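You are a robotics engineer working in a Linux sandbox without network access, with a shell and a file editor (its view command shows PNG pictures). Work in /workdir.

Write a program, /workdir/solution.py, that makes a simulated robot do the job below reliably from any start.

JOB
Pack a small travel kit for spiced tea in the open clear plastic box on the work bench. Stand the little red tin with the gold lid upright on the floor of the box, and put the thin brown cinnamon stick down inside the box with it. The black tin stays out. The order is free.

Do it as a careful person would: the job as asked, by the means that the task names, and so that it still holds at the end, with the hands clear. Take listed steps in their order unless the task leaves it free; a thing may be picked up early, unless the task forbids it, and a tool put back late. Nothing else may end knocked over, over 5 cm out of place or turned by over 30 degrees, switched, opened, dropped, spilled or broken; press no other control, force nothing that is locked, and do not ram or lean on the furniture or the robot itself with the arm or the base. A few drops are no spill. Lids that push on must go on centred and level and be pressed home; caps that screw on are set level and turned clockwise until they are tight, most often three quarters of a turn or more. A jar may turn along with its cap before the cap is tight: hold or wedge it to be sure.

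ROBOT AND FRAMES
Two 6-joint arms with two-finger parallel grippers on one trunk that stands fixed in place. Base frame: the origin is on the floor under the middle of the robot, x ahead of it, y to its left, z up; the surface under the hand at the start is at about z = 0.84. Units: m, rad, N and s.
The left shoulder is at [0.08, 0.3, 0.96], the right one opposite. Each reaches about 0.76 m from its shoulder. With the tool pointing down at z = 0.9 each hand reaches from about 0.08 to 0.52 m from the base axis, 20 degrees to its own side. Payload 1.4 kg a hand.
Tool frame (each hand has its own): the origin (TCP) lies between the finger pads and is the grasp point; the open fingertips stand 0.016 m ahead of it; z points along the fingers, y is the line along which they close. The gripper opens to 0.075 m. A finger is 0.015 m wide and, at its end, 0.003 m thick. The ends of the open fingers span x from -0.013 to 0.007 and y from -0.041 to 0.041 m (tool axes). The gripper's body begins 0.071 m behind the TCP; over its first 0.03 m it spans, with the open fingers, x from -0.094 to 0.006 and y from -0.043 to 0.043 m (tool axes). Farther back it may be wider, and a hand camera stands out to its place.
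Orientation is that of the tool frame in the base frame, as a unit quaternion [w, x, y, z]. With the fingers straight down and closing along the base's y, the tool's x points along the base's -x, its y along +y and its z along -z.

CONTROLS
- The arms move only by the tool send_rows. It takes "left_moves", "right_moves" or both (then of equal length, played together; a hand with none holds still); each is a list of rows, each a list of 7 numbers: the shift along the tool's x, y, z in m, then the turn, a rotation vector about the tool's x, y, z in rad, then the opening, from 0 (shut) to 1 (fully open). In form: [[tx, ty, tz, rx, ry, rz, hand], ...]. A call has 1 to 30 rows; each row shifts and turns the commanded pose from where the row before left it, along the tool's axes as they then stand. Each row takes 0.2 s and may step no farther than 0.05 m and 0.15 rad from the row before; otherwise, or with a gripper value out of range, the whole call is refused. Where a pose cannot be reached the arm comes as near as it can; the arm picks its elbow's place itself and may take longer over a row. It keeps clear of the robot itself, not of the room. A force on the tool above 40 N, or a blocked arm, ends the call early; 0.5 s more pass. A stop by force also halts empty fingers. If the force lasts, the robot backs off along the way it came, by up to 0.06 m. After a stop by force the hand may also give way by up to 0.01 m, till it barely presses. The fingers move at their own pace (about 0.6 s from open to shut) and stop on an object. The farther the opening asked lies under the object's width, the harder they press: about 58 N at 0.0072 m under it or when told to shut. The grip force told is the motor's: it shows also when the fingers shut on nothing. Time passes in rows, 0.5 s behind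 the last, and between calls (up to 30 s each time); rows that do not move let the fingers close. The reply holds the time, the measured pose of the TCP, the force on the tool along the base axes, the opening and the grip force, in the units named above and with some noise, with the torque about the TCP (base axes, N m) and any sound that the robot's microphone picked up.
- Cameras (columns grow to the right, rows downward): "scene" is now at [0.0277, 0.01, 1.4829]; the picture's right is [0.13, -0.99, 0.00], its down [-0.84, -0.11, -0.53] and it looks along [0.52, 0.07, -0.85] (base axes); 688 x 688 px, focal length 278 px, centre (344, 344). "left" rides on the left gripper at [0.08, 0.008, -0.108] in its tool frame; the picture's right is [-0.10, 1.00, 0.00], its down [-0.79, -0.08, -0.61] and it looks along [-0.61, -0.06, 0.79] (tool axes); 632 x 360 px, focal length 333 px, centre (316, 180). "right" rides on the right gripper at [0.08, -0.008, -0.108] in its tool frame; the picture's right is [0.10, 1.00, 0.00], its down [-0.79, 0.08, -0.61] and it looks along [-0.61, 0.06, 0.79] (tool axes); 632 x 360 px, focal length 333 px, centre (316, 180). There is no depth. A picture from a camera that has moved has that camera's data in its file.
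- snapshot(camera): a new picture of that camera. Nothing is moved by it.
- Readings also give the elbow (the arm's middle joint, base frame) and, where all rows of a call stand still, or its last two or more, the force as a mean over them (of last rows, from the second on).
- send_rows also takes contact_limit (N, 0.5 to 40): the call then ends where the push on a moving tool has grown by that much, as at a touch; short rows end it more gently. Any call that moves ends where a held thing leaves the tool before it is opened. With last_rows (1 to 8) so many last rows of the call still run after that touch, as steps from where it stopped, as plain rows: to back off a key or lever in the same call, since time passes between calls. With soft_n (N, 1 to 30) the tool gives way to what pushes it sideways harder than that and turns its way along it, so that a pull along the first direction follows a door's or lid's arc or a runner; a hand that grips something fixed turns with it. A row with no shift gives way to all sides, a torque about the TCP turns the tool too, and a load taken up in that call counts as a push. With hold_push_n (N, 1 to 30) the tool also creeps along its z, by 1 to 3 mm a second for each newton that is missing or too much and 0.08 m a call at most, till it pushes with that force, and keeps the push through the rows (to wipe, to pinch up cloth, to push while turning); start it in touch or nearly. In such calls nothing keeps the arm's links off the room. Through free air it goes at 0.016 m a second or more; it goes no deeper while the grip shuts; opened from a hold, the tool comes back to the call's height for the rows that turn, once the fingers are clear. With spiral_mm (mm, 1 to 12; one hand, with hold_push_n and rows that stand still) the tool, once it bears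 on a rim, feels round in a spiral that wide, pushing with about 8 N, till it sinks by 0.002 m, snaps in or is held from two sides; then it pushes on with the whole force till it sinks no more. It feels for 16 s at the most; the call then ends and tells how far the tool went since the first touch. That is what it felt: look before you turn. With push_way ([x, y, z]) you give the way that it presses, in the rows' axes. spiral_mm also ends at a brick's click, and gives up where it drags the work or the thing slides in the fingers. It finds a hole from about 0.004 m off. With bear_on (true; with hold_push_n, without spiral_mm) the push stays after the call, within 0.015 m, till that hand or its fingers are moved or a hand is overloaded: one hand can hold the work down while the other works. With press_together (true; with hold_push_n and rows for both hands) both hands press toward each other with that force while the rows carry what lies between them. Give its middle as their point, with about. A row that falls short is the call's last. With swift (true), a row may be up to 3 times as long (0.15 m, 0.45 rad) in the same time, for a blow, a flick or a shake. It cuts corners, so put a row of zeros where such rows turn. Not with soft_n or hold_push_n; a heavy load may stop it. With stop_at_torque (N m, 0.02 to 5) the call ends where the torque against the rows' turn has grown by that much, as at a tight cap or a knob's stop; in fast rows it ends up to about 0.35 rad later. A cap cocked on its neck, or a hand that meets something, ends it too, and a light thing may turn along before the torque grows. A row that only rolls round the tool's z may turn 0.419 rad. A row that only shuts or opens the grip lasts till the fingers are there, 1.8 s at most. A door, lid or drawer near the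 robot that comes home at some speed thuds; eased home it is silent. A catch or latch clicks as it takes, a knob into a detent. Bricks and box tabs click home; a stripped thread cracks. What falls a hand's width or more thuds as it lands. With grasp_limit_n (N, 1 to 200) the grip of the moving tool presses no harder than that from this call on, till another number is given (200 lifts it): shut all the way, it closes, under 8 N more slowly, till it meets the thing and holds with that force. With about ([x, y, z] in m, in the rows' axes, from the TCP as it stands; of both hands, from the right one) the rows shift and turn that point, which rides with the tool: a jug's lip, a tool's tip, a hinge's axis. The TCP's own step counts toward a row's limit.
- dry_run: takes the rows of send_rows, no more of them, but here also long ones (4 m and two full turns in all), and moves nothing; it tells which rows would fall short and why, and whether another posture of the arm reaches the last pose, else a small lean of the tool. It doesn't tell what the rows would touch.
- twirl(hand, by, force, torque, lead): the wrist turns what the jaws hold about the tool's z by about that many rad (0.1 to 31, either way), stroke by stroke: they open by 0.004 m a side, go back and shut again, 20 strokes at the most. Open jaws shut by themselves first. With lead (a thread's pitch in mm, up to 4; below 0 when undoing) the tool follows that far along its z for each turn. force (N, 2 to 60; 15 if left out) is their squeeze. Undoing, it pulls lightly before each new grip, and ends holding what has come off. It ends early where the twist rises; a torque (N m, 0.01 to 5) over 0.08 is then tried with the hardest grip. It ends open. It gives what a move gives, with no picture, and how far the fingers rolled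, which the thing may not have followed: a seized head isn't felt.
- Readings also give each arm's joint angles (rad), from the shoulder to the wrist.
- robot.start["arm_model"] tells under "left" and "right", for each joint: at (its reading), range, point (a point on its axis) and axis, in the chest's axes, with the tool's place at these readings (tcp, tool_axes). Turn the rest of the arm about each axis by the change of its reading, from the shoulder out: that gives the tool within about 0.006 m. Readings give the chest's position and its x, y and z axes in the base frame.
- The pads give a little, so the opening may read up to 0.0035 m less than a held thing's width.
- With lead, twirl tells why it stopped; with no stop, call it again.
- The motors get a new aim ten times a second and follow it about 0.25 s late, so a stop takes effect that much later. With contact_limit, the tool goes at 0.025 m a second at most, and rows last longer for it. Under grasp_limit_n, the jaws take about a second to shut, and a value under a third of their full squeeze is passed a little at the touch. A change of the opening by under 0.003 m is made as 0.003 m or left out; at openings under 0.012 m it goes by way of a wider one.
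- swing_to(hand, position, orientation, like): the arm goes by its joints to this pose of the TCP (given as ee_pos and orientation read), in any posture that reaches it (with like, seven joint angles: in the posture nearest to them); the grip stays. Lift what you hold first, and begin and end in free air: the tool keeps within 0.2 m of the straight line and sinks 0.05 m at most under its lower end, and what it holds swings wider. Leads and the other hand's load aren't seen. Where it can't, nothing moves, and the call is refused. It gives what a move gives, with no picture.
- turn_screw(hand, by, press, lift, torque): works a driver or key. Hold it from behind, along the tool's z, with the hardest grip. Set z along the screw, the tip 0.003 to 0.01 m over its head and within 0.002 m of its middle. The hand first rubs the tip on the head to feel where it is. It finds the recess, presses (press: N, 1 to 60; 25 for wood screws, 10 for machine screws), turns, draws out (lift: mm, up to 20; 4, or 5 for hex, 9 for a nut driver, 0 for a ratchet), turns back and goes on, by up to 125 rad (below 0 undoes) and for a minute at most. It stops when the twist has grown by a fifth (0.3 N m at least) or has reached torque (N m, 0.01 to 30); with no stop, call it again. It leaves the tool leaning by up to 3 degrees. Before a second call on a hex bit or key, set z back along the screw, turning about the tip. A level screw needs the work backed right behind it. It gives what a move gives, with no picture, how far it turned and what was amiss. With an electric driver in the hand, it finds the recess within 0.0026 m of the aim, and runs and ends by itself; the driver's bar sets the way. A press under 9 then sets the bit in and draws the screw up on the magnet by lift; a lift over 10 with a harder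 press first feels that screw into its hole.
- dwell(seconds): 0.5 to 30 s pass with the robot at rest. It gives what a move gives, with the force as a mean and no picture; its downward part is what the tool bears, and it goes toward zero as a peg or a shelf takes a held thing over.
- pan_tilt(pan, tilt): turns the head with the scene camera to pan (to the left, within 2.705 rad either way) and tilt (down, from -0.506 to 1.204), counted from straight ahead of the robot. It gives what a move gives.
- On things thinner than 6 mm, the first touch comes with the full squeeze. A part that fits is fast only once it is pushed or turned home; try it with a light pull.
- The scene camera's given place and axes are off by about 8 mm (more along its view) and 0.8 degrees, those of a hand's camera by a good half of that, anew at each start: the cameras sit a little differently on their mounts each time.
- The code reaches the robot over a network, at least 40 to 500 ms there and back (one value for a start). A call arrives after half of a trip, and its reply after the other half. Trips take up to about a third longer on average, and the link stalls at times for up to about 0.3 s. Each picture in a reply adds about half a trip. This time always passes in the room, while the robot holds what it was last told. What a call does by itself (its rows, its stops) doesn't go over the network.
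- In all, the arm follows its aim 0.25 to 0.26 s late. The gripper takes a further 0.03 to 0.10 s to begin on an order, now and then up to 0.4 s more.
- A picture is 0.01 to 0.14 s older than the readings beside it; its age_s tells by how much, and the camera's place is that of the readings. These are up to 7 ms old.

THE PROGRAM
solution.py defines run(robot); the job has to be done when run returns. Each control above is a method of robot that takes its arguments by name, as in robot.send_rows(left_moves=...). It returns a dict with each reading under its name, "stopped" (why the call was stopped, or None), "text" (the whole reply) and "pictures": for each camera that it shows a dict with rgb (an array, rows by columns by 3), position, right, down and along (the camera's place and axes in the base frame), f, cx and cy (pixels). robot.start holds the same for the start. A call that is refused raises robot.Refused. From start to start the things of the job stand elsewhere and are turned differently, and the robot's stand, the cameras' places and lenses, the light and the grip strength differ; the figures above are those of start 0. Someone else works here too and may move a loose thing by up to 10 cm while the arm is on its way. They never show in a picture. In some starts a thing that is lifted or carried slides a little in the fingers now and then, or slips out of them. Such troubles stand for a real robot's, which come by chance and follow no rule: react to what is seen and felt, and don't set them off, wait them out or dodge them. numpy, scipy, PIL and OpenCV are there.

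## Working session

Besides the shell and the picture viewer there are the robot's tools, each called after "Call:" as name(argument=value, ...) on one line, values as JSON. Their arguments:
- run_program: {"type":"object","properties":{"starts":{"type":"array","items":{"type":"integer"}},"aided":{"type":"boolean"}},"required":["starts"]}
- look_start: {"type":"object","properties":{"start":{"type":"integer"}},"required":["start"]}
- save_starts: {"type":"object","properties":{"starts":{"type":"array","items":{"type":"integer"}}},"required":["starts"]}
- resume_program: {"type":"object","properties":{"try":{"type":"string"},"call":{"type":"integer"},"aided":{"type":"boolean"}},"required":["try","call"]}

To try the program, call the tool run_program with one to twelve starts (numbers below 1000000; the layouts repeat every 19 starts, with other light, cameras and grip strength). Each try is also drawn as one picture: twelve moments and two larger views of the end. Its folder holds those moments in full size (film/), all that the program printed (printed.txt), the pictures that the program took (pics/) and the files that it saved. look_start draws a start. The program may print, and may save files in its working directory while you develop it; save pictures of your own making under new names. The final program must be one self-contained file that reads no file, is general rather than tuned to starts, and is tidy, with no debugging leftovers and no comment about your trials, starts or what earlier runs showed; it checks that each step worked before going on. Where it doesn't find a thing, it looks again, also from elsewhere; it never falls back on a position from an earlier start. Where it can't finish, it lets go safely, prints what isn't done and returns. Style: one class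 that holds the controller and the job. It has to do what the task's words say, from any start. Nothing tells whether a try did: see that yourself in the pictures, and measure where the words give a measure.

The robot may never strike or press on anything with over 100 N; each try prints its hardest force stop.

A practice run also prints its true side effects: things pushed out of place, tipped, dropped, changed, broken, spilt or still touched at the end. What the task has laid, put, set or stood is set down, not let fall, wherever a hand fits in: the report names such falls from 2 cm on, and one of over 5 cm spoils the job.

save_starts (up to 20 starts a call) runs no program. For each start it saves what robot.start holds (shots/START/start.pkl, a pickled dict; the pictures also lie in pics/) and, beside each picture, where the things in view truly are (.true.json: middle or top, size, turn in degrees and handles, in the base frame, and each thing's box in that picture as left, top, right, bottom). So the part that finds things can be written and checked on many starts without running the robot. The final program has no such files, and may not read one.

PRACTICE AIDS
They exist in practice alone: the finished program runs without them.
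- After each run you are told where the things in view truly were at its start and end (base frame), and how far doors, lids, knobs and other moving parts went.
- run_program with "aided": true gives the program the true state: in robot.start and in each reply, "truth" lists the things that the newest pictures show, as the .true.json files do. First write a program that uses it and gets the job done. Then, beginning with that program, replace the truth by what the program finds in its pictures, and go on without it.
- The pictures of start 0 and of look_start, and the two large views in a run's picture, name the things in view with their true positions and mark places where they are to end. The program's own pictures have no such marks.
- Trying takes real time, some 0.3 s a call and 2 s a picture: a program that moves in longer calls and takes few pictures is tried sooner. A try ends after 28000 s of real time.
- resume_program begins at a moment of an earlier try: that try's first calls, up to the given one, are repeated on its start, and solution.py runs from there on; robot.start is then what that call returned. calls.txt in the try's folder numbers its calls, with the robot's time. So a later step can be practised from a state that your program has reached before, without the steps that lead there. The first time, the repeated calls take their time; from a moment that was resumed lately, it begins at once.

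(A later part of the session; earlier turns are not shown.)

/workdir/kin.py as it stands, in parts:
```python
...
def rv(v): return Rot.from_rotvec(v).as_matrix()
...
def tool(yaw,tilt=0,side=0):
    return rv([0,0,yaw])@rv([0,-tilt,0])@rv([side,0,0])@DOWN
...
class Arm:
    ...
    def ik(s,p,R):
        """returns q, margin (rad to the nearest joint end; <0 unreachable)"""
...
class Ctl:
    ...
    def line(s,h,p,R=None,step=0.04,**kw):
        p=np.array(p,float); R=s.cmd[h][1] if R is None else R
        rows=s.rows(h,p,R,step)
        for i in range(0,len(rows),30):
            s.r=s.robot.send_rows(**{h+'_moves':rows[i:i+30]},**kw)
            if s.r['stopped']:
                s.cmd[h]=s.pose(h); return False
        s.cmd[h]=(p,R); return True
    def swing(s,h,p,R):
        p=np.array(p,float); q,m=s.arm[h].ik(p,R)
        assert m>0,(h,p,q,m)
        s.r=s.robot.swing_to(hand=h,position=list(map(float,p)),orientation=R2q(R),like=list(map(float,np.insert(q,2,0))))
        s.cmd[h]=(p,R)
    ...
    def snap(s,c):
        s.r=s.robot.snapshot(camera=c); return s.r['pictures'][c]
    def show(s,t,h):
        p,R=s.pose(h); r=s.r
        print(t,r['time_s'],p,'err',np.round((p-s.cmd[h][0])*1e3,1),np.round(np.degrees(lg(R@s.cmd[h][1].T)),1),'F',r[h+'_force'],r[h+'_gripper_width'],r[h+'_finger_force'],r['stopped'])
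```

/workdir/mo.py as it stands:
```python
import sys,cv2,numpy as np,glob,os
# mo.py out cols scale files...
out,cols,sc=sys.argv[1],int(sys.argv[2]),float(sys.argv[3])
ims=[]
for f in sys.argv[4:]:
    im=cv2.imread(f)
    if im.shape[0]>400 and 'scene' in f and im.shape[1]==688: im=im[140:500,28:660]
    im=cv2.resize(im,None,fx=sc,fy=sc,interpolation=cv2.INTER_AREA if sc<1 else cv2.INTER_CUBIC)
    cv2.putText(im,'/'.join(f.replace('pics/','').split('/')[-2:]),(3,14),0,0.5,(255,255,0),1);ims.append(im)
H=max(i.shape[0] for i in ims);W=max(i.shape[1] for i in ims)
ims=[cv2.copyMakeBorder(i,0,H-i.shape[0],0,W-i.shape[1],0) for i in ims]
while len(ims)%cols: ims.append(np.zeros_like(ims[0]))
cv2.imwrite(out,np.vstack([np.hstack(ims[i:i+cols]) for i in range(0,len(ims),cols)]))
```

View /workdir/v/a.png

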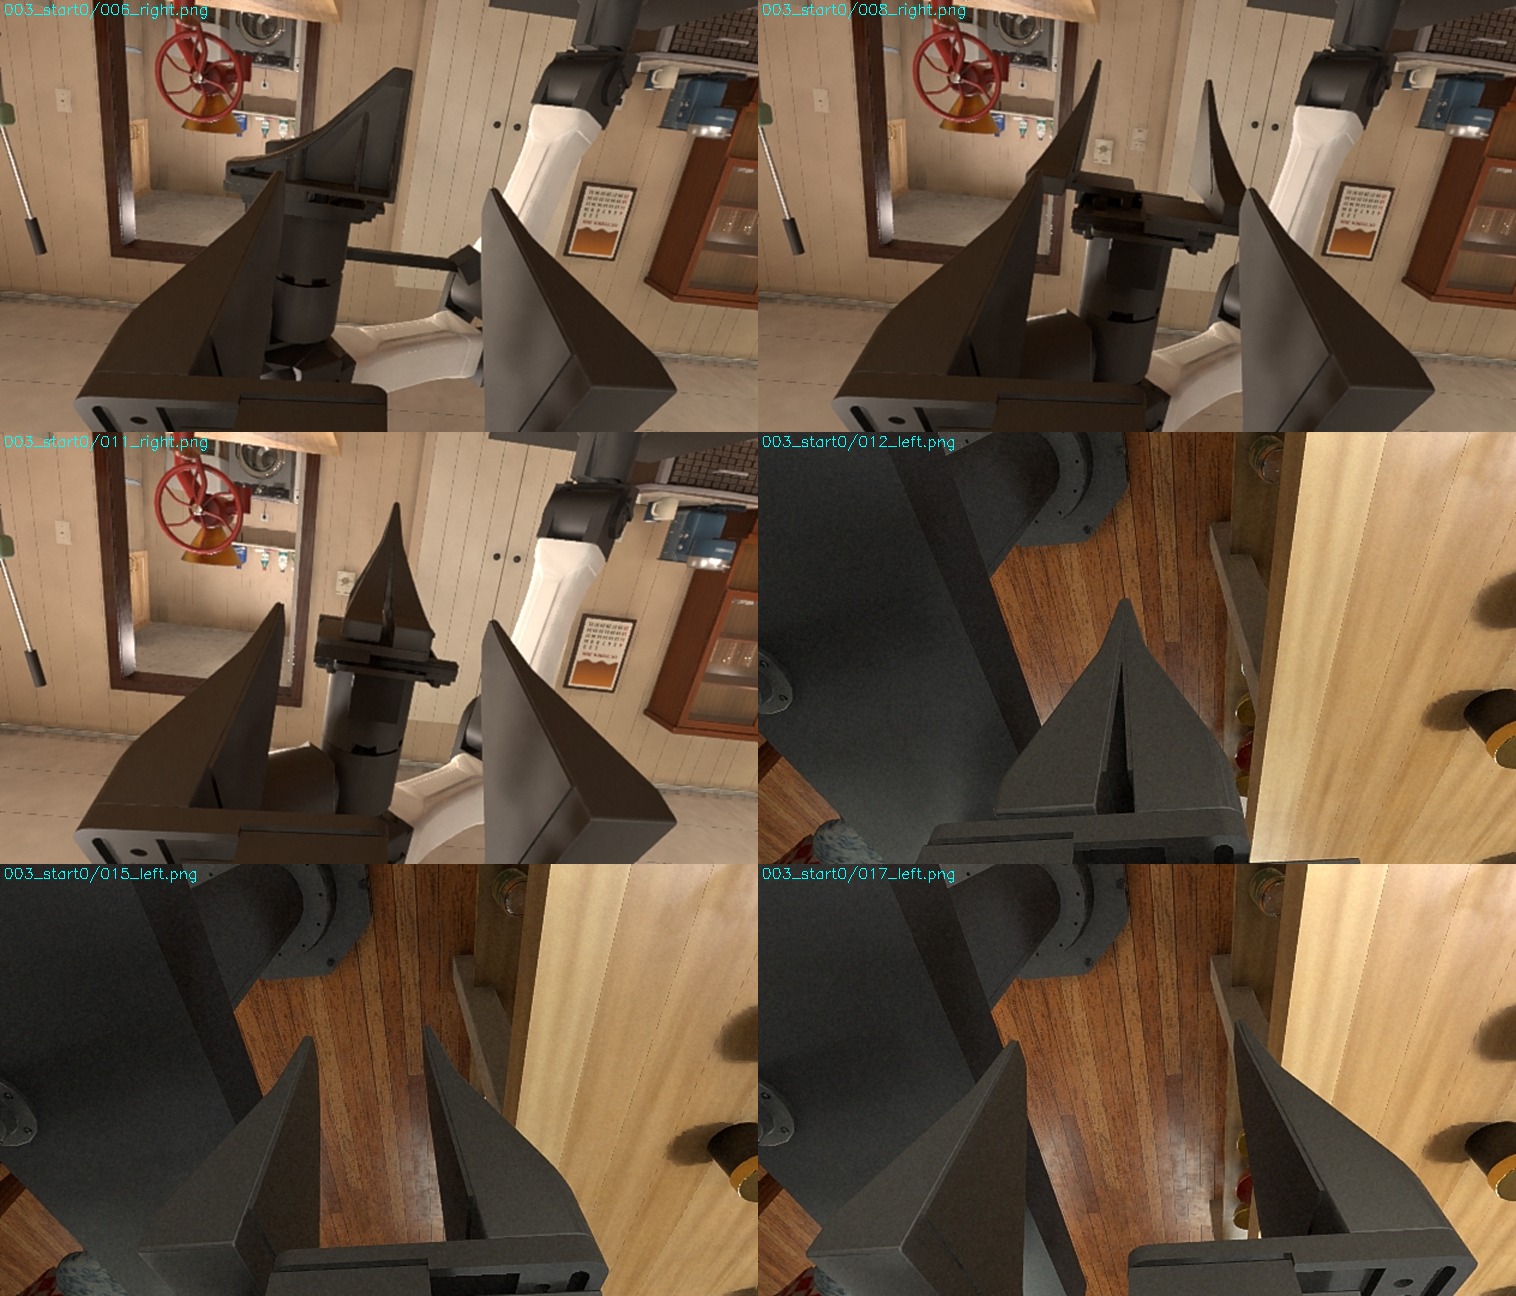

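```bash
cd /workdir; cat > t3.py <<'E'
import json,cv2
from kin import *
def cam(f):
    j=json.load(open(f+'.json')); return np.array(j['position']),np.array([j['right'],j['down'],j['along']]),j['f'],j['cx'],j['cy']
outs=[]
for f,plane in (('006',0),('011',1)):
    f='runs/003_start0/pics/'+f+'_right'
    C,Rc,F,cx,cy=cam(f); im=cv2.imread(f+'.png')
    im=(255*(im/255.)**0.6).astype(np.uint8)
    p=np.array([0.3015,0.0995,0.9985]); R=tool(0) if plane==0 else tool(-np.pi/2)
    s=0.00025
    if plane==0:
        a,b=np.meshgrid(np.arange(-0.12,0.12,s),np.arange(-0.15,0.05,s)); P=np.stack([a,-0.0375+0*a,b],-1)
    else:
        a,b=np.meshgrid(np.arange(-0.07,0.07,s),np.arange(-0.15,0.05,s)); P=np.stack([0*a,a,b],-1)
    X=(P@R.T+p-C)@Rc.T
    o=cv2.remap(im,(X[...,0]/X[...,2]*F+cx-.5).astype('f'),(X[...,1]/X[...,2]*F+cy-.5).astype('f'),cv2.INTER_CUBIC)
    o[::40,::4]=(0,255,0); o[::4,::40]=(0,255,0); o[600,:]=(0,0,255); o[:,o.shape[1]//2]=(0,0,255)
    outs.append(o)
cv2.imwrite('v/a.png',np.hstack(outs))
E
python3 t3.py
```

```text
(no output)
```

View /workdir/v/a.png

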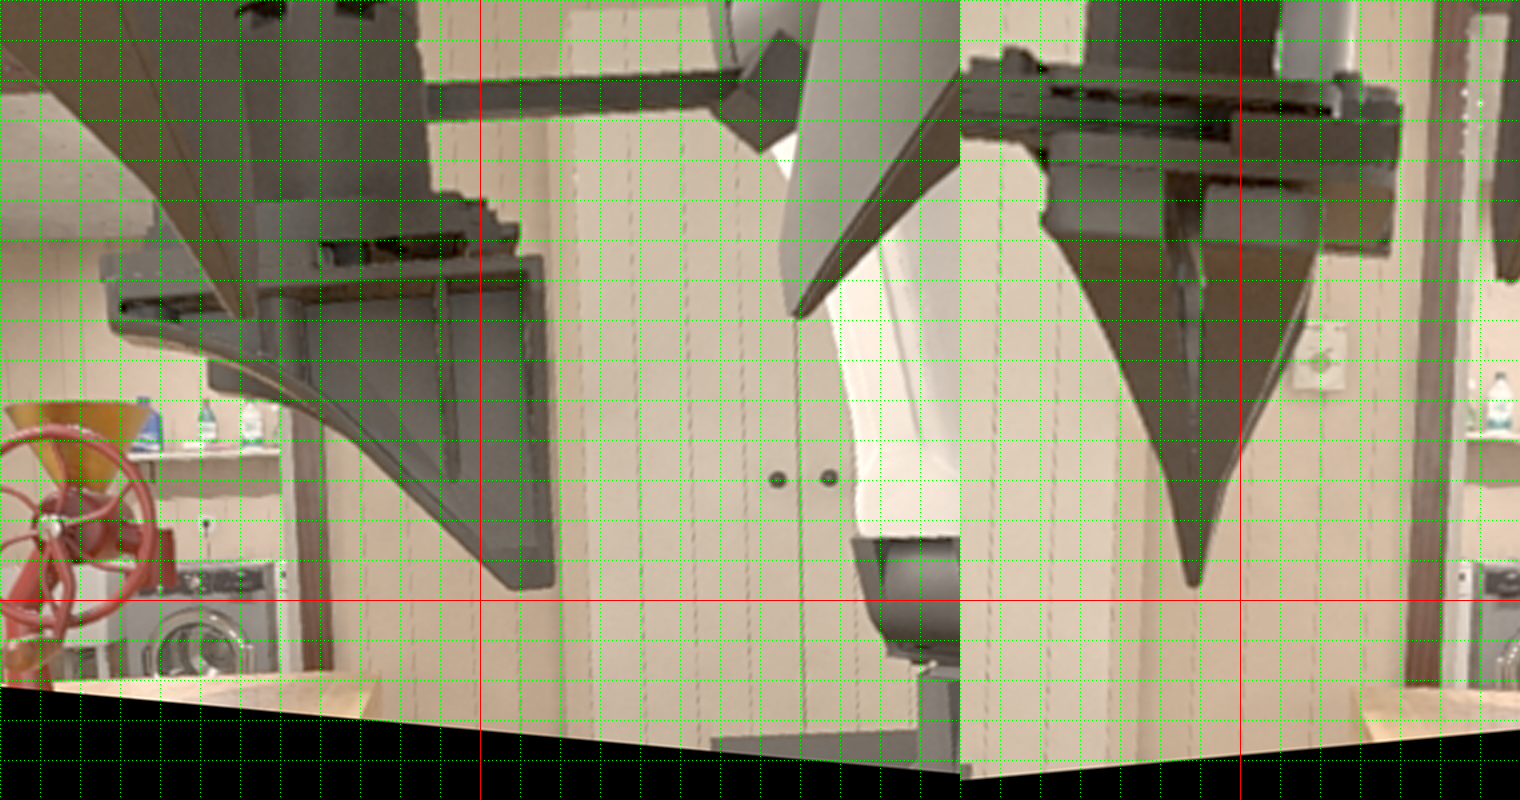

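```bash
cd /workdir; cat > solution.py <<'E'
import sys,pickle
sys.path.insert(0,'/workdir')
from kin import *
np.set_printoptions(precision=4,suppress=True)
def run(robot):
    c=Ctl(robot)
    for h in c.arm: c.line(h,c.cmd[h][0]+[0,0,0.1])
    c.swing('left',[0.15,0.55,1.0],tool(1.2,0.2))
    c.swing('right',[0.15,-0.55,1.0],tool(-1.2,0.2))
    robot.pan_tilt(pan=0,tilt=0.95)
    c.snap('scene')
    def look(t,yaw,tilt,d,h='right'):
        R=tool(np.radians(yaw),np.radians(tilt)); p=np.array(t)-R[:,2]*d
        if c.arm[h].ik(p,R)[1]<=0: print('no',t,yaw,tilt,d); return
        c.swing(h,p,R); c.snap(h); c.show('look',h)
    B=[0.449,-0.195,0.87]
    look(B,103,-20,0.12)
    look(B,103,22,0.12)
    look(B,13,22,0.12)
    look(B,13,22,0.08)
    look(B,13,0,0.09)
    look([0.54,-0.326,0.875],0,25,0.1)
    look([0.54,-0.326,0.875],0,25,0.05)
    look([0.54,-0.326,0.875],0,25,0.1)
    look([0.572,-0.09,0.85],-10,30,0.1)
    look([0.572,-0.09,0.85],-10,30,0.05)
E
```

```text
(no output)
```

Call:
run_program(starts=[2], aided=true)

```text
start 2: the program crashed; ended at 10 s after 8 calls; force stops 0; side effects: none; picture: runs/004_start2/film.png
truly, at the start (base frame, m): rooibos tea caddy middle [0.54, -0.326, 0.861], turned 90.0 degrees; food box top [0.449, -0.195, 0.844], turned -77.0 degrees; cinnamon stick middle [0.572, -0.09, 0.846], turned 61.0 degrees; food box middle [0.449, -0.195, 0.87], turned -77.0 degrees; lid middle [0.54, -0.326, 0.88], turned 90.0 degrees; coffee bean jar middle [0.73, 0.4, 0.89], turned -90.0 degrees; soda flask middle [0.75, 0.315, 0.93], turned -90.0 degrees; soda siphon stand middle [0.768, 0.18, 0.995], turned -90.0 degrees; granite mortar middle [0.73, -0.4, 0.878], turned -90.0 degrees; pestle middle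 [0.75, -0.285, 0.912], turned 90.0 degrees; garlic clove middle [0.7, -0.511, 0.847], turned 120.0 degrees
truly, at the end (base frame, m): rooibos tea caddy middle [0.54, -0.326, 0.861], turned 90.0 degrees; food box top [0.449, -0.195, 0.844], turned -77.0 degrees; cinnamon stick middle [0.572, -0.09, 0.846], turned 61.0 degrees; food box middle [0.449, -0.195, 0.87], turned -77.0 degrees; lid middle [0.54, -0.326, 0.88], turned 90.0 degrees; lid middle [0.54, -0.436, 0.88], turned 90.0 degrees; black tea caddy middle [0.54, -0.436, 0.861], turned 90.0 degrees; air release button middle [0.75, -0.14, 0.944], slid to -0.0 (shut 0.0, open 0.003); vacuum canister lid middle [0.746, -0.1, 0.934], turned to -0.0 degrees (shut 0.0, open 100.0); vacuum canister pump middle [0.75, -0.1, 1.008], slid to -0.0 (shut 0.0, open 0.04); pestle middle [0.75, -0.285, 0.912], turned 90.0 degrees; vacuum canister middle [0.75, -0.1, 0.883], turned -90.0 degrees; granite mortar middle [0.73, -0.4, 0.878], turned -90.0 degrees; garlic clove middle [0.7, -0.511, 0.847], turned 120.0 degrees; coffee mill crank middle [0.58, 0.598, 0.996], turned to -0.0 degrees (shut 0.0, open 360.0)
truly, parts that move: soda sealing head turns from 0 (shut) to 80 (open) degrees: 0.2 at the start, 0.2 to 0.2 on the way, 0.2 at the end; coffee mill crank turns from 0 (shut) to 360 (open) degrees: -0 at the start, -0 to -0 on the way, -0 at the end; vacuum canister lid turns from 0 (shut) to 100 (open) degrees: -0 at the start, -0 to -0 on the way, -0 at the end; vacuum canister pump slides from 0 (shut) to 40 (open) mm: -0 at the start, -0 to -0 on the way, -0 at the end; air release button slides from 0 (shut) to 3 (open) mm: -0 at the start, -0 to -0 on the way, -0 at the end
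no [0.449, -0.195, 0.87] 103 -20 0.12
no [0.449, -0.195, 0.87] 103 22 0.12
Traceback (most recent call last):
  File "solution.py", line 19, in run
    look(B,13,22,0.12)
    ~~~~^^^^^^^^^^^^^^
  File "solution.py", line 15, in look
    c.swing(h,p,R); c.snap(h); c.show('look',h)
                               ~~~~~~^^^^^^^^^^
  File "/workdir/kin.py", line 81, in show
    p,R=s.pose(h); r=s.r
        ~~~~~~^^^
  File "/workdir/kin.py", line 54, in pose
    def pose(s,h): return np.array(s.r[h+'_ee_pos']),q2R(s.r[h+'_orientation'])
                                   ~~~^^^^^^^^^^^^^
KeyError: 'right_ee_pos'
```

```bash
cd /workdir; ls runs/004_start2/pics/*.png;  python3 mo.py v/a.png 3 1.0 $(ls runs/004_start2/pics/*.png | tail -n +4)
```

```text
runs/004_start2/pics/000_left.png
runs/004_start2/pics/000_right.png
runs/004_start2/pics/000_scene.png
runs/004_start2/pics/007_scene.png
runs/004_start2/pics/009_right.png
```

View /workdir/v/a.png

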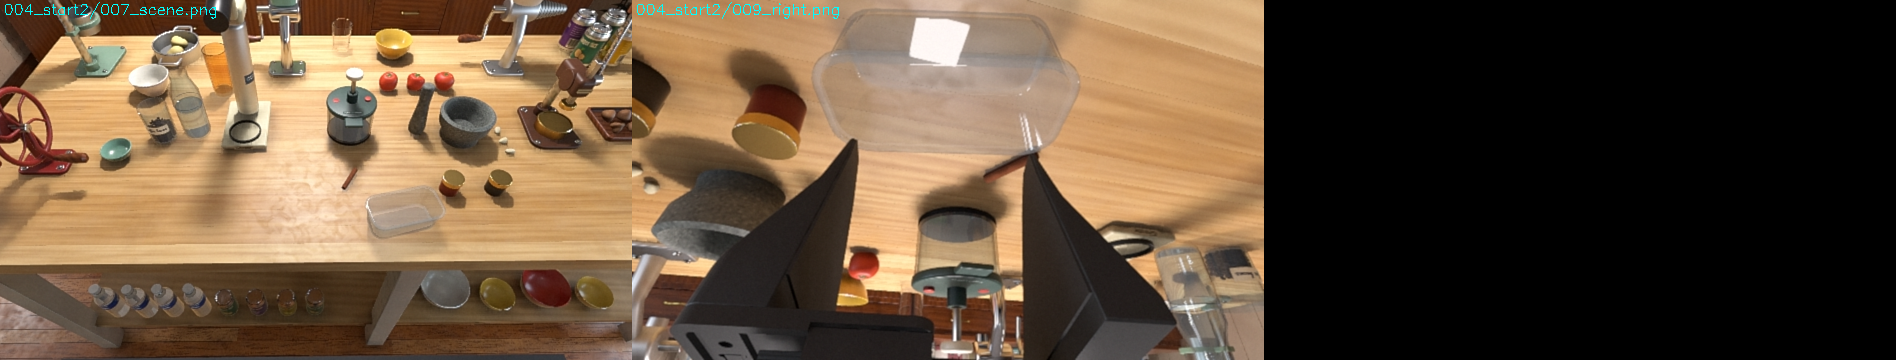

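```bash
cd /workdir; python3 - <<'E'
s=open('kin.py').read()
s=s.replace("s.r=s.robot.snapshot(camera=c); return s.r['pictures'][c]","s.sr=s.robot.snapshot(camera=c); return s.sr['pictures'][c]")
open('kin.py','w').write(s)
s=open('solution.py').read()
s=s.replace("look(B,103,-20,0.12)","look([0.449,-0.195,0.85],103,-10,0.10)").replace("look(B,103,22,0.12)","look([0.449,-0.195,0.85],103,22,0.1)").replace("c.swing(h,p,R); c.snap(h)","c.swing(h,p,R); c.snap(h); print(list(c.sr))")
open('solution.py','w').write(s)
E
```

```text
(no output)
```

Call:
run_program(starts=[2], aided=true)

```text
start 2: the program ran to its end; ended at 23 s after 26 calls; force stops 0; side effects: none; picture: runs/005_start2/film.png
truly, at the start (base frame, m): rooibos tea caddy middle [0.54, -0.326, 0.861], turned 90.0 degrees; food box top [0.449, -0.195, 0.844], turned -77.0 degrees; cinnamon stick middle [0.572, -0.09, 0.846], turned 61.0 degrees; food box middle [0.449, -0.195, 0.87], turned -77.0 degrees; lid middle [0.54, -0.326, 0.88], turned 90.0 degrees; coffee bean jar middle [0.73, 0.4, 0.89], turned -90.0 degrees; soda flask middle [0.75, 0.315, 0.93], turned -90.0 degrees; soda siphon stand middle [0.768, 0.18, 0.995], turned -90.0 degrees; granite mortar middle [0.73, -0.4, 0.878], turned -90.0 degrees; pestle middle [0.75, -0.285, 0.912], turned 90.0 degrees; garlic clove middle [0.7, -0.511, 0.847], turned 120.0 degrees
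truly, at the end (base frame, m): food box top [0.449, -0.195, 0.844], turned -77.0 degrees; cinnamon stick middle [0.572, -0.09, 0.846], turned 61.0 degrees; food box middle [0.449, -0.195, 0.87], turned -77.0 degrees; vacuum canister lid middle [0.746, -0.1, 0.934], turned to -0.0 degrees (shut 0.0, open 100.0); vacuum canister middle [0.75, -0.1, 0.883], turned -90.0 degrees; vacuum canister pump middle [0.75, -0.1, 1.008], slid to -0.0 (shut 0.0, open 0.04); pestle middle [0.75, -0.285, 0.912], turned 90.0 degrees; granite mortar middle [0.73, -0.4, 0.878], turned -90.0 degrees; soda siphon stand middle [0.768, 0.18, 0.995], turned -90.0 degrees; tomato middle [0.94, -0.23, 0.864], turned 90.0 degrees; soda sealing head middle [0.746, 0.18, 1.179], turned to 0.2 degrees (shut 0.0, open 80.0); coffee mill crank middle [0.58, 0.598, 0.996], turned to -0.0 degrees (shut 0.0, open 360.0)
truly, parts that move: soda sealing head turns from 0 (shut) to 80 (open) degrees: 0.2 at the start, 0.2 to 0.2 on the way, 0.2 at the end; coffee mill crank turns from 0 (shut) to 360 (open) degrees: -0 at the start, -0 to -0 on the way, -0 at the end; vacuum canister lid turns from 0 (shut) to 100 (open) degrees: -0 at the start, -0 to -0 on the way, -0 at the end; vacuum canister pump slides from 0 (shut) to 40 (open) mm: -0 at the start, -0 to -0 on the way, -0 at the end; air release button slides from 0 (shut) to 3 (open) mm: -0 at the start, -0 to -0 on the way, -0 at the end; nutcracker ram slides from -2 (shut) to 38 (open) mm: 0 at the start, 0 to 0 on the way, 0 at the end
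['stopped', 'text', 'taken', 'truth', 'pictures']
look 9.7 [ 0.4452 -0.1761  0.9499] err [0.1 2.  1.4] [ 0.9 -0.6 -0.1] F [-6.0, -3.0, -2.4] 0.075 0.1 None
['stopped', 'text', 'taken', 'truth', 'pictures']
look 11.1 [ 0.4578 -0.2333  0.9348] err [ 0.4 -1.8 -7.9] [-0.6  0.9 -0.3] F [-2.3, -0.3, -1.9] 0.075 0.2 None
['stopped', 'text', 'taken', 'truth', 'pictures']
look 12.9 [ 0.4056 -0.2057  0.9781] err [ 0.4 -0.6 -3.2] [-0.1  0.5  0.3] F [4.1, -0.2, 1.8] 0.075 0.0 None
['stopped', 'text', 'taken', 'truth', 'pictures']
look 14.2 [ 0.4203 -0.2017  0.9491] err [0.5 0.  4.9] [ 0.3 -0.5  0. ] F [0.3, 0.1, 2.2] 0.075 0.1 None
['stopped', 'text', 'taken', 'truth', 'pictures']
look 15.9 [ 0.4483 -0.1945  0.9627] err [-0.7  0.5  2.7] [ 0.1 -0.7  0.1] F [-6.4, -1.2, -2.0] 0.075 0.0 None
['stopped', 'text', 'taken', 'truth', 'pictures']
look 17.5 [ 0.4995 -0.3267  0.9637] err [ 1.8 -0.7 -1.9] [-0.1  0.6 -0.2] F [5.1, -0.8, 1.7] 0.075 0.0 None
['stopped', 'text', 'taken', 'truth', 'pictures']
look 18.8 [ 0.5194 -0.3274  0.927 ] err [ 0.5 -1.4  6.7] [-0.2 -0.7 -0.2] F [0.6, -0.7, 3.3] 0.075 0.0 None
['stopped', 'text', 'taken', 'truth', 'pictures']
look 20.0 [ 0.4968 -0.3272  0.9579] err [-0.9 -1.2 -7.7] [-0.1  0.9 -0.2] F [-0.3, 0.6, -3.7] 0.075 0.1 None
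['stopped', 'text', 'taken', 'truth', 'pictures']
look 21.6 [ 0.5211 -0.0764  0.9406] err [-1.7  4.9  4. ] [ 0.9 -0.5  0.9] F [-10.7, -5.5, -2.9] 0.075 0.2 None
['stopped', 'text', 'taken', 'truth', 'pictures']
look 22.9 [ 0.5437 -0.087   0.8937] err [-3.7 -1.3  0.4] [-0.4  0.5 -0.2] F [-7.3, -4.3, -0.9] 0.075 0.1 None
```

```bash
cd /workdir; python3 mo.py v/a.png 3 1.0 $(ls runs/005_start2/pics/*.png | tail -n +5)
```

```text
(no output)
```

View /workdir/v/a.png

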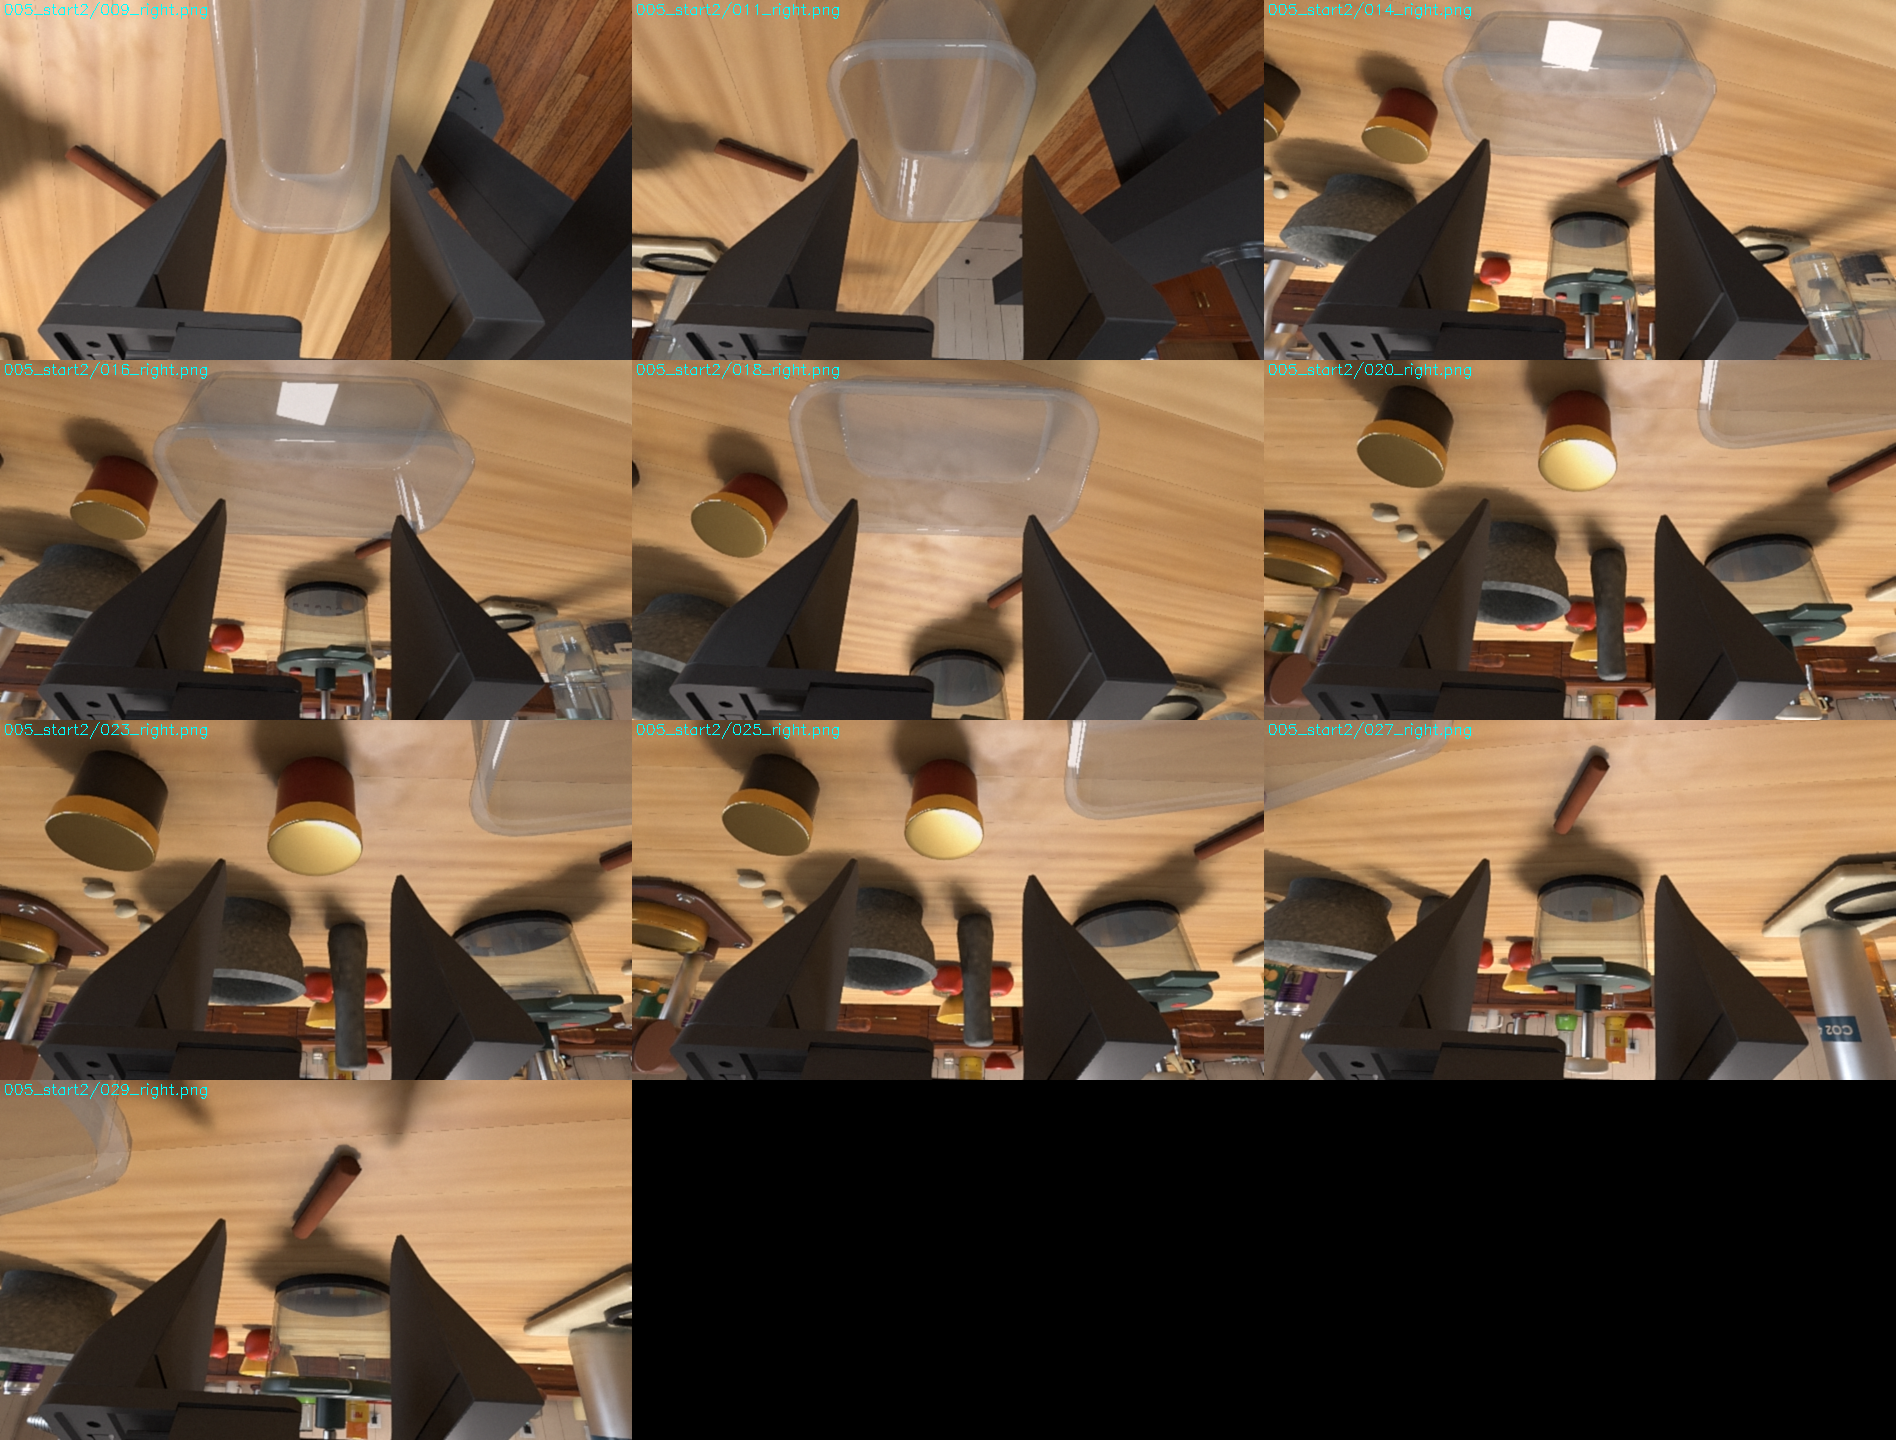

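```bash
cd /workdir; cat > vis.py <<'E'
import json,cv2
from kin import *
def load(f):
    j=json.load(open(f+'.json')); j={k:(np.array(v) if isinstance(v,list) else v) for k,v in j.items()}
    j['rgb']=cv2.imread(f+'.png')[:,:,::-1].copy(); return j
def proj(pic,P):
    X=(P-pic['position'])@np.array([pic['right'],pic['down'],pic['along']]).T
    return X[...,:2]/X[...,2:]*pic['f']+[pic['cx']-.5,pic['cy']-.5]
def rrect(a,b,r,n=6):
    o=[]
    for k,(sx,sy) in enumerate([(1,1),(-1,1),(-1,-1),(1,-1)]):
        t=np.linspace(0,np.pi/2,n)+k*np.pi/2
        o+=list(np.c_[sx*(a-r)+r*np.cos(t),sy*(b-r)+r*np.sin(t)])
    return np.array(o)
def place(P,c,yaw,z): return np.c_[P,np.full(len(P),z)]@rv([0,0,yaw]).T+[c[0],c[1],0]
def draw(im,uv,col,s=1,closed=True): cv2.polylines(im,[np.int32(((uv+.5)*s-.5)*16)],closed,col,1,cv2.LINE_AA,4)
def chroma(rgb):
    L=np.log(cv2.GaussianBlur(rgb.astype('f'),(0,0),0.7)+8); return L[...,0]-L[...,2]
E
cat > t4.py <<'E'
from vis import *
ims=[]
for n in ('009_right','011_right','016_right','023_right','007_scene'):
    pic=load('runs/005_start2/pics/'+n); im=pic['rgb'][:,:,::-1].copy()
    ch=cv2.cvtColor(np.clip(chroma(pic['rgb'])*250,0,255).astype('u1'),cv2.COLOR_GRAY2BGR)
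    for P in (place(rrect(.081,.045,.02),[.449,-.195],np.radians(-77),.901),place(rrect(.068,.032,.012),[.449,-.195],np.radians(-77),.84),place(rrect(.0255,.0255,.0255),[.54,-.326],0,.885),place(rrect(.0255,.0255,.0255),[.54,-.436],0,.885),place(rrect(.0055,.035,0),[.572,-.09],np.radians(61),.846)):
        draw(im,proj(pic,P),(0,255,0))
    if 'scene' in n: im,ch=[cv2.resize(i[260:440,300:616],None,fx=2,fy=2,interpolation=cv2.INTER_CUBIC) for i in (im,ch)]
    ims.append(np.hstack([im,ch]))
cv2.imwrite('v/a.png',np.vstack(ims))
E
python3 t4.py; cat runs/005_start2/pics/023_right.true.json | head -c 900
```

```text
cat: runs/005_start2/pics/023_right.true.json: No such file or directory
```

View /workdir/v/a.png

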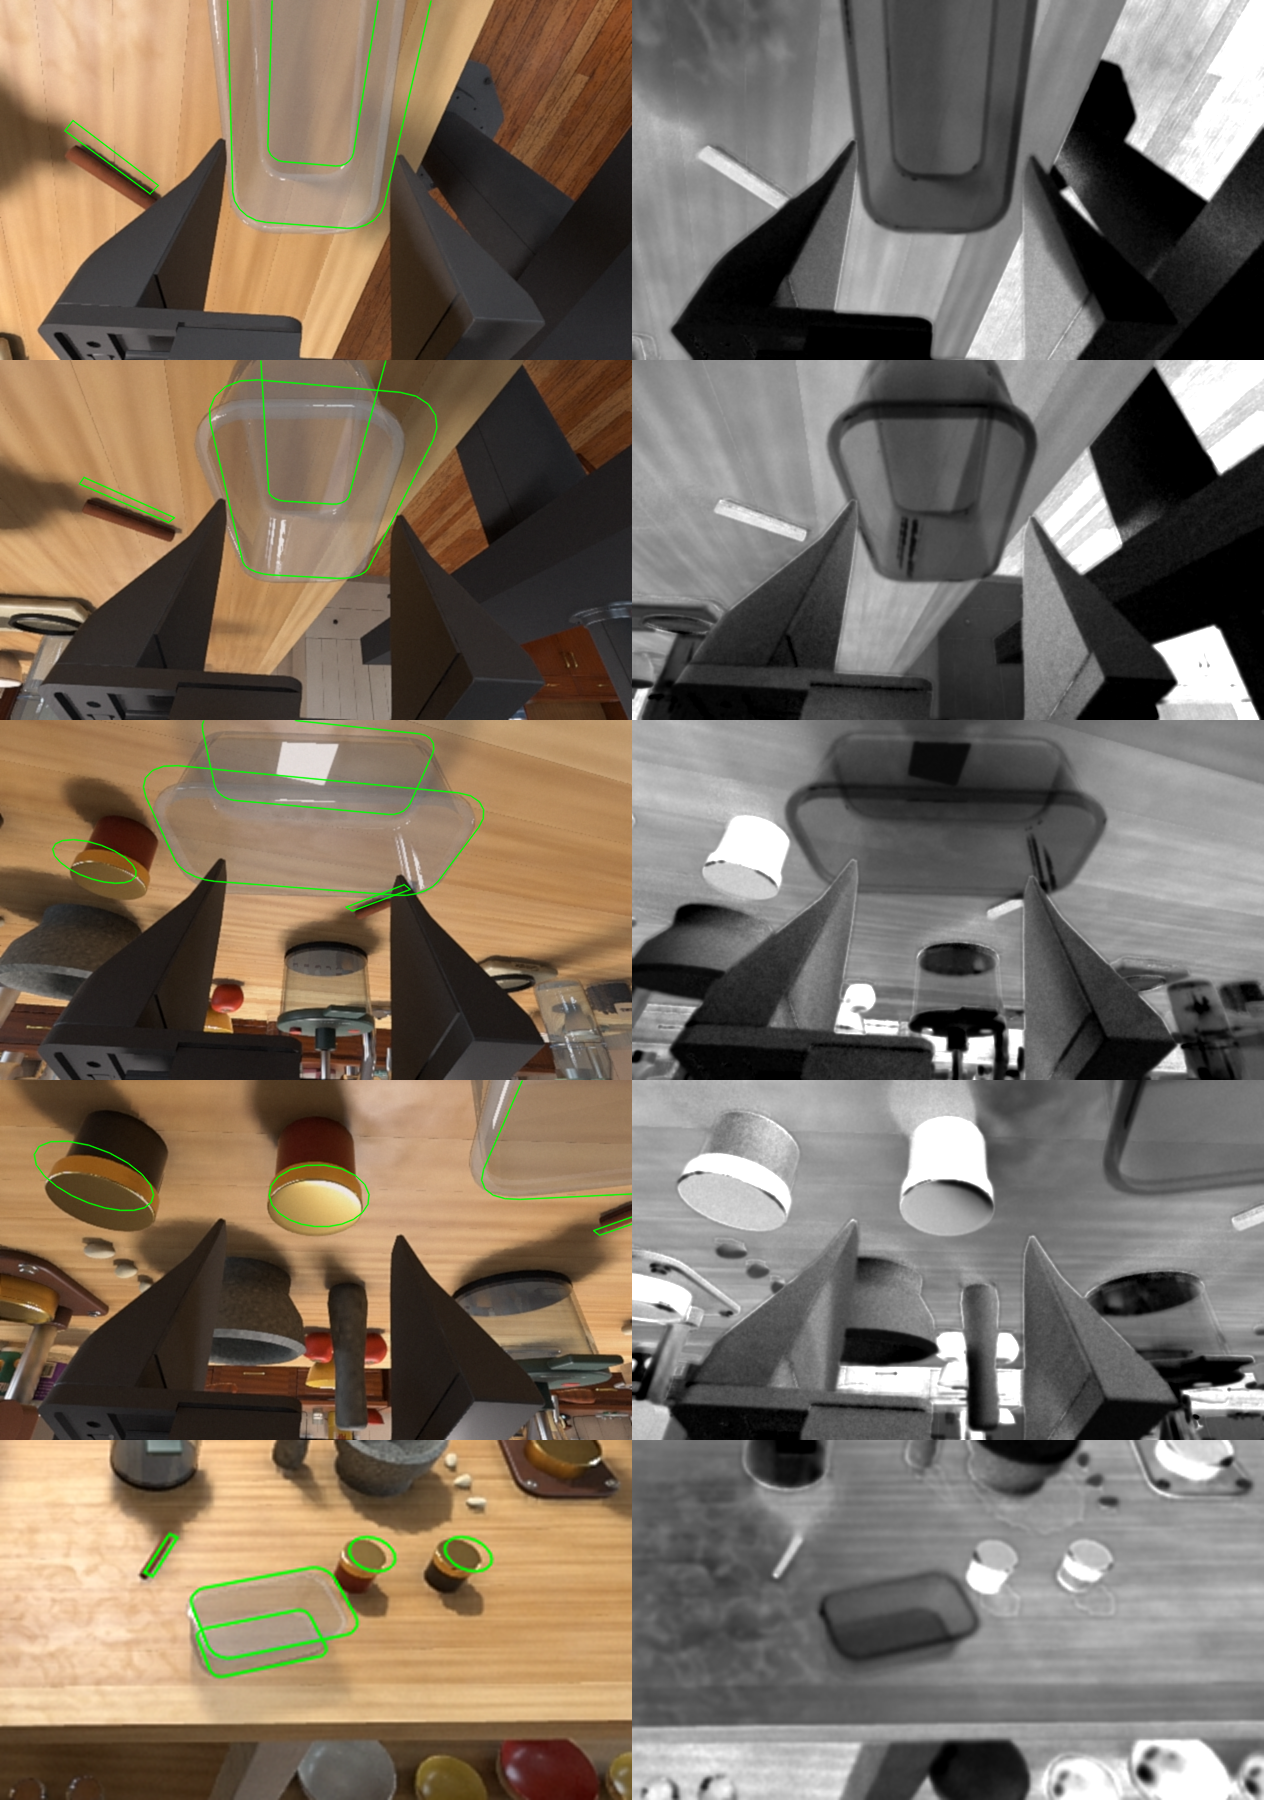

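```bash
cd /workdir; cat > fit0.py <<'E'
from vis import *
from scipy.ndimage import map_coordinates
from scipy.optimize import least_squares
def rr(a,b,r,step=0.005):
    P=rrect(a,b,r,8); P=np.vstack([P,P[:1]]); s=np.r_[0,np.cumsum(np.linalg.norm(np.diff(P,axis=0),axis=1))]
    n=int(s[-1]/step); t=np.arange(n)*s[-1]/n
    f=lambda t:np.c_[np.interp(t,s,P[:,0]),np.interp(t,s,P[:,1])]
    return f(t),f(t+1e-4)
def cam(pic,x,tcp):
    R=rv(x[:3]); q=dict(pic)
    for k in('right','down','along'): q[k]=R@pic[k]
    q['position']=tcp+R@(pic['position']-tcp)+x[3:6]; return q
def tcp_of(pic,h):
    s=1 if h=='left' else -1
    M=np.array([[-0.0995*s,0.995,0],[-0.787,-0.0787*s,-0.612],[-0.609,-0.0609*s,0.791]])
    R=np.array([pic['right'],pic['down'],pic['along']]).T@M
    return pic['position']-R@[0.08,0.008*s,-0.108],R
def fitbox(pic,h,c,yaw,dims=(0.078,0.042,0.019,0.8995)):
    tcp,_=tcp_of(pic,h); ch=chroma(pic['rgb']); x=np.zeros(6)
    A,B=rr(*dims[:3],0.004); A=place(A,c,yaw,dims[3]); B=place(B,c,yaw,dims[3])
    for L in (0.016,0.012,0.008,0.005,0.003,0.002,0.002):
        q=cam(pic,x,tcp); u=proj(q,A); t=proj(q,B)-u; n=np.c_[t[:,1],-t[:,0]]/np.linalg.norm(t,axis=1)[:,None]
        sc=pic['f']/((A-q['position'])@q['along']); d=np.linspace(-L,L,41)
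        S=lambda o:map_coordinates(ch,np.moveaxis((u[:,None]+n[:,None]*(sc[:,None]*(d+o))[...,None])[...,::-1],-1,0),order=1,cval=np.nan)
        m=(S(0)+S(.001)+S(-.001))/3; r=np.nan_to_num(np.minimum(S(.0045)-m,S(-.0045)-m),nan=-1)
        k=r.argmax(1); ok=r.max(1)>0.025; tg=u+n*(sc*d[k])[:,None]
        f=lambda x:np.r_[(((proj(cam(pic,x,tcp),A)-tg)*n).sum(1)/sc/(L/4))[ok],x[:3]/0.08,x[3:]/0.012]
        x=least_squares(f,x,loss='cauchy',x_scale=0.01).x
    return x,cam(pic,x,tcp),tg[ok],np.median(np.abs(f(x)[:-6]))*L/4
if __name__=='__main__':
  np.set_printoptions(precision=1,suppress=True)
  ims=[]
  for n in ('009','011','014','016','018'):
    pic=load('runs/005_start2/pics/'+n+'_right'); c=[.449,-.195]; yaw=np.radians(-77)
    x,q,tg,e=fitbox(pic,'right',c,yaw); print(n,np.degrees(x[:3]),x[3:]*1e3,len(tg),e*1e3)
    im=cv2.cvtColor(np.clip(chroma(pic['rgb'])*350,0,255).astype('u1'),cv2.COLOR_GRAY2BGR); s=1.5
    im=cv2.resize(im,None,fx=s,fy=s,interpolation=cv2.INTER_CUBIC)
    for P in (place(rrect(.081,.045,.022),c,yaw,.901),place(rrect(.075,.039,.016),c,yaw,.901),place(rrect(.068,.032,.012),c,yaw,.844),place(rrect(.0255,.0255,.0255),[.54,-.326],0,.885),place(rrect(.0055,.035,0),[.572,-.09],np.radians(61),.846)):
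        draw(im,proj(q,P),(0,255,0),s)
    ims.append(im[:400,:900])
  cv2.imwrite('v/a.png',np.vstack([np.hstack(ims[:2]),np.hstack(ims[3:])]))
E
python3 fit0.py
```

```text
009 [ 0.6 -2.  -3.9] [-6.  -8.9  1.2] 77 0.1825941225813149
011 [-1.6  3.6 -3.7] [-3.6 -7.5 -0.7] 89 0.22921446298369816
014 [ 0.3 -0.8 -3.8] [-7.8  0.5 -1.8] 75 0.27642982460966425
016 [ 0.4 -0.6 -3.7] [-6.2  0.6 -1.1] 85 0.392976068596918
018 [-0.6  1.3 -3.7] [-3.4  1.3  3.2] 104 0.3200818847773764
```

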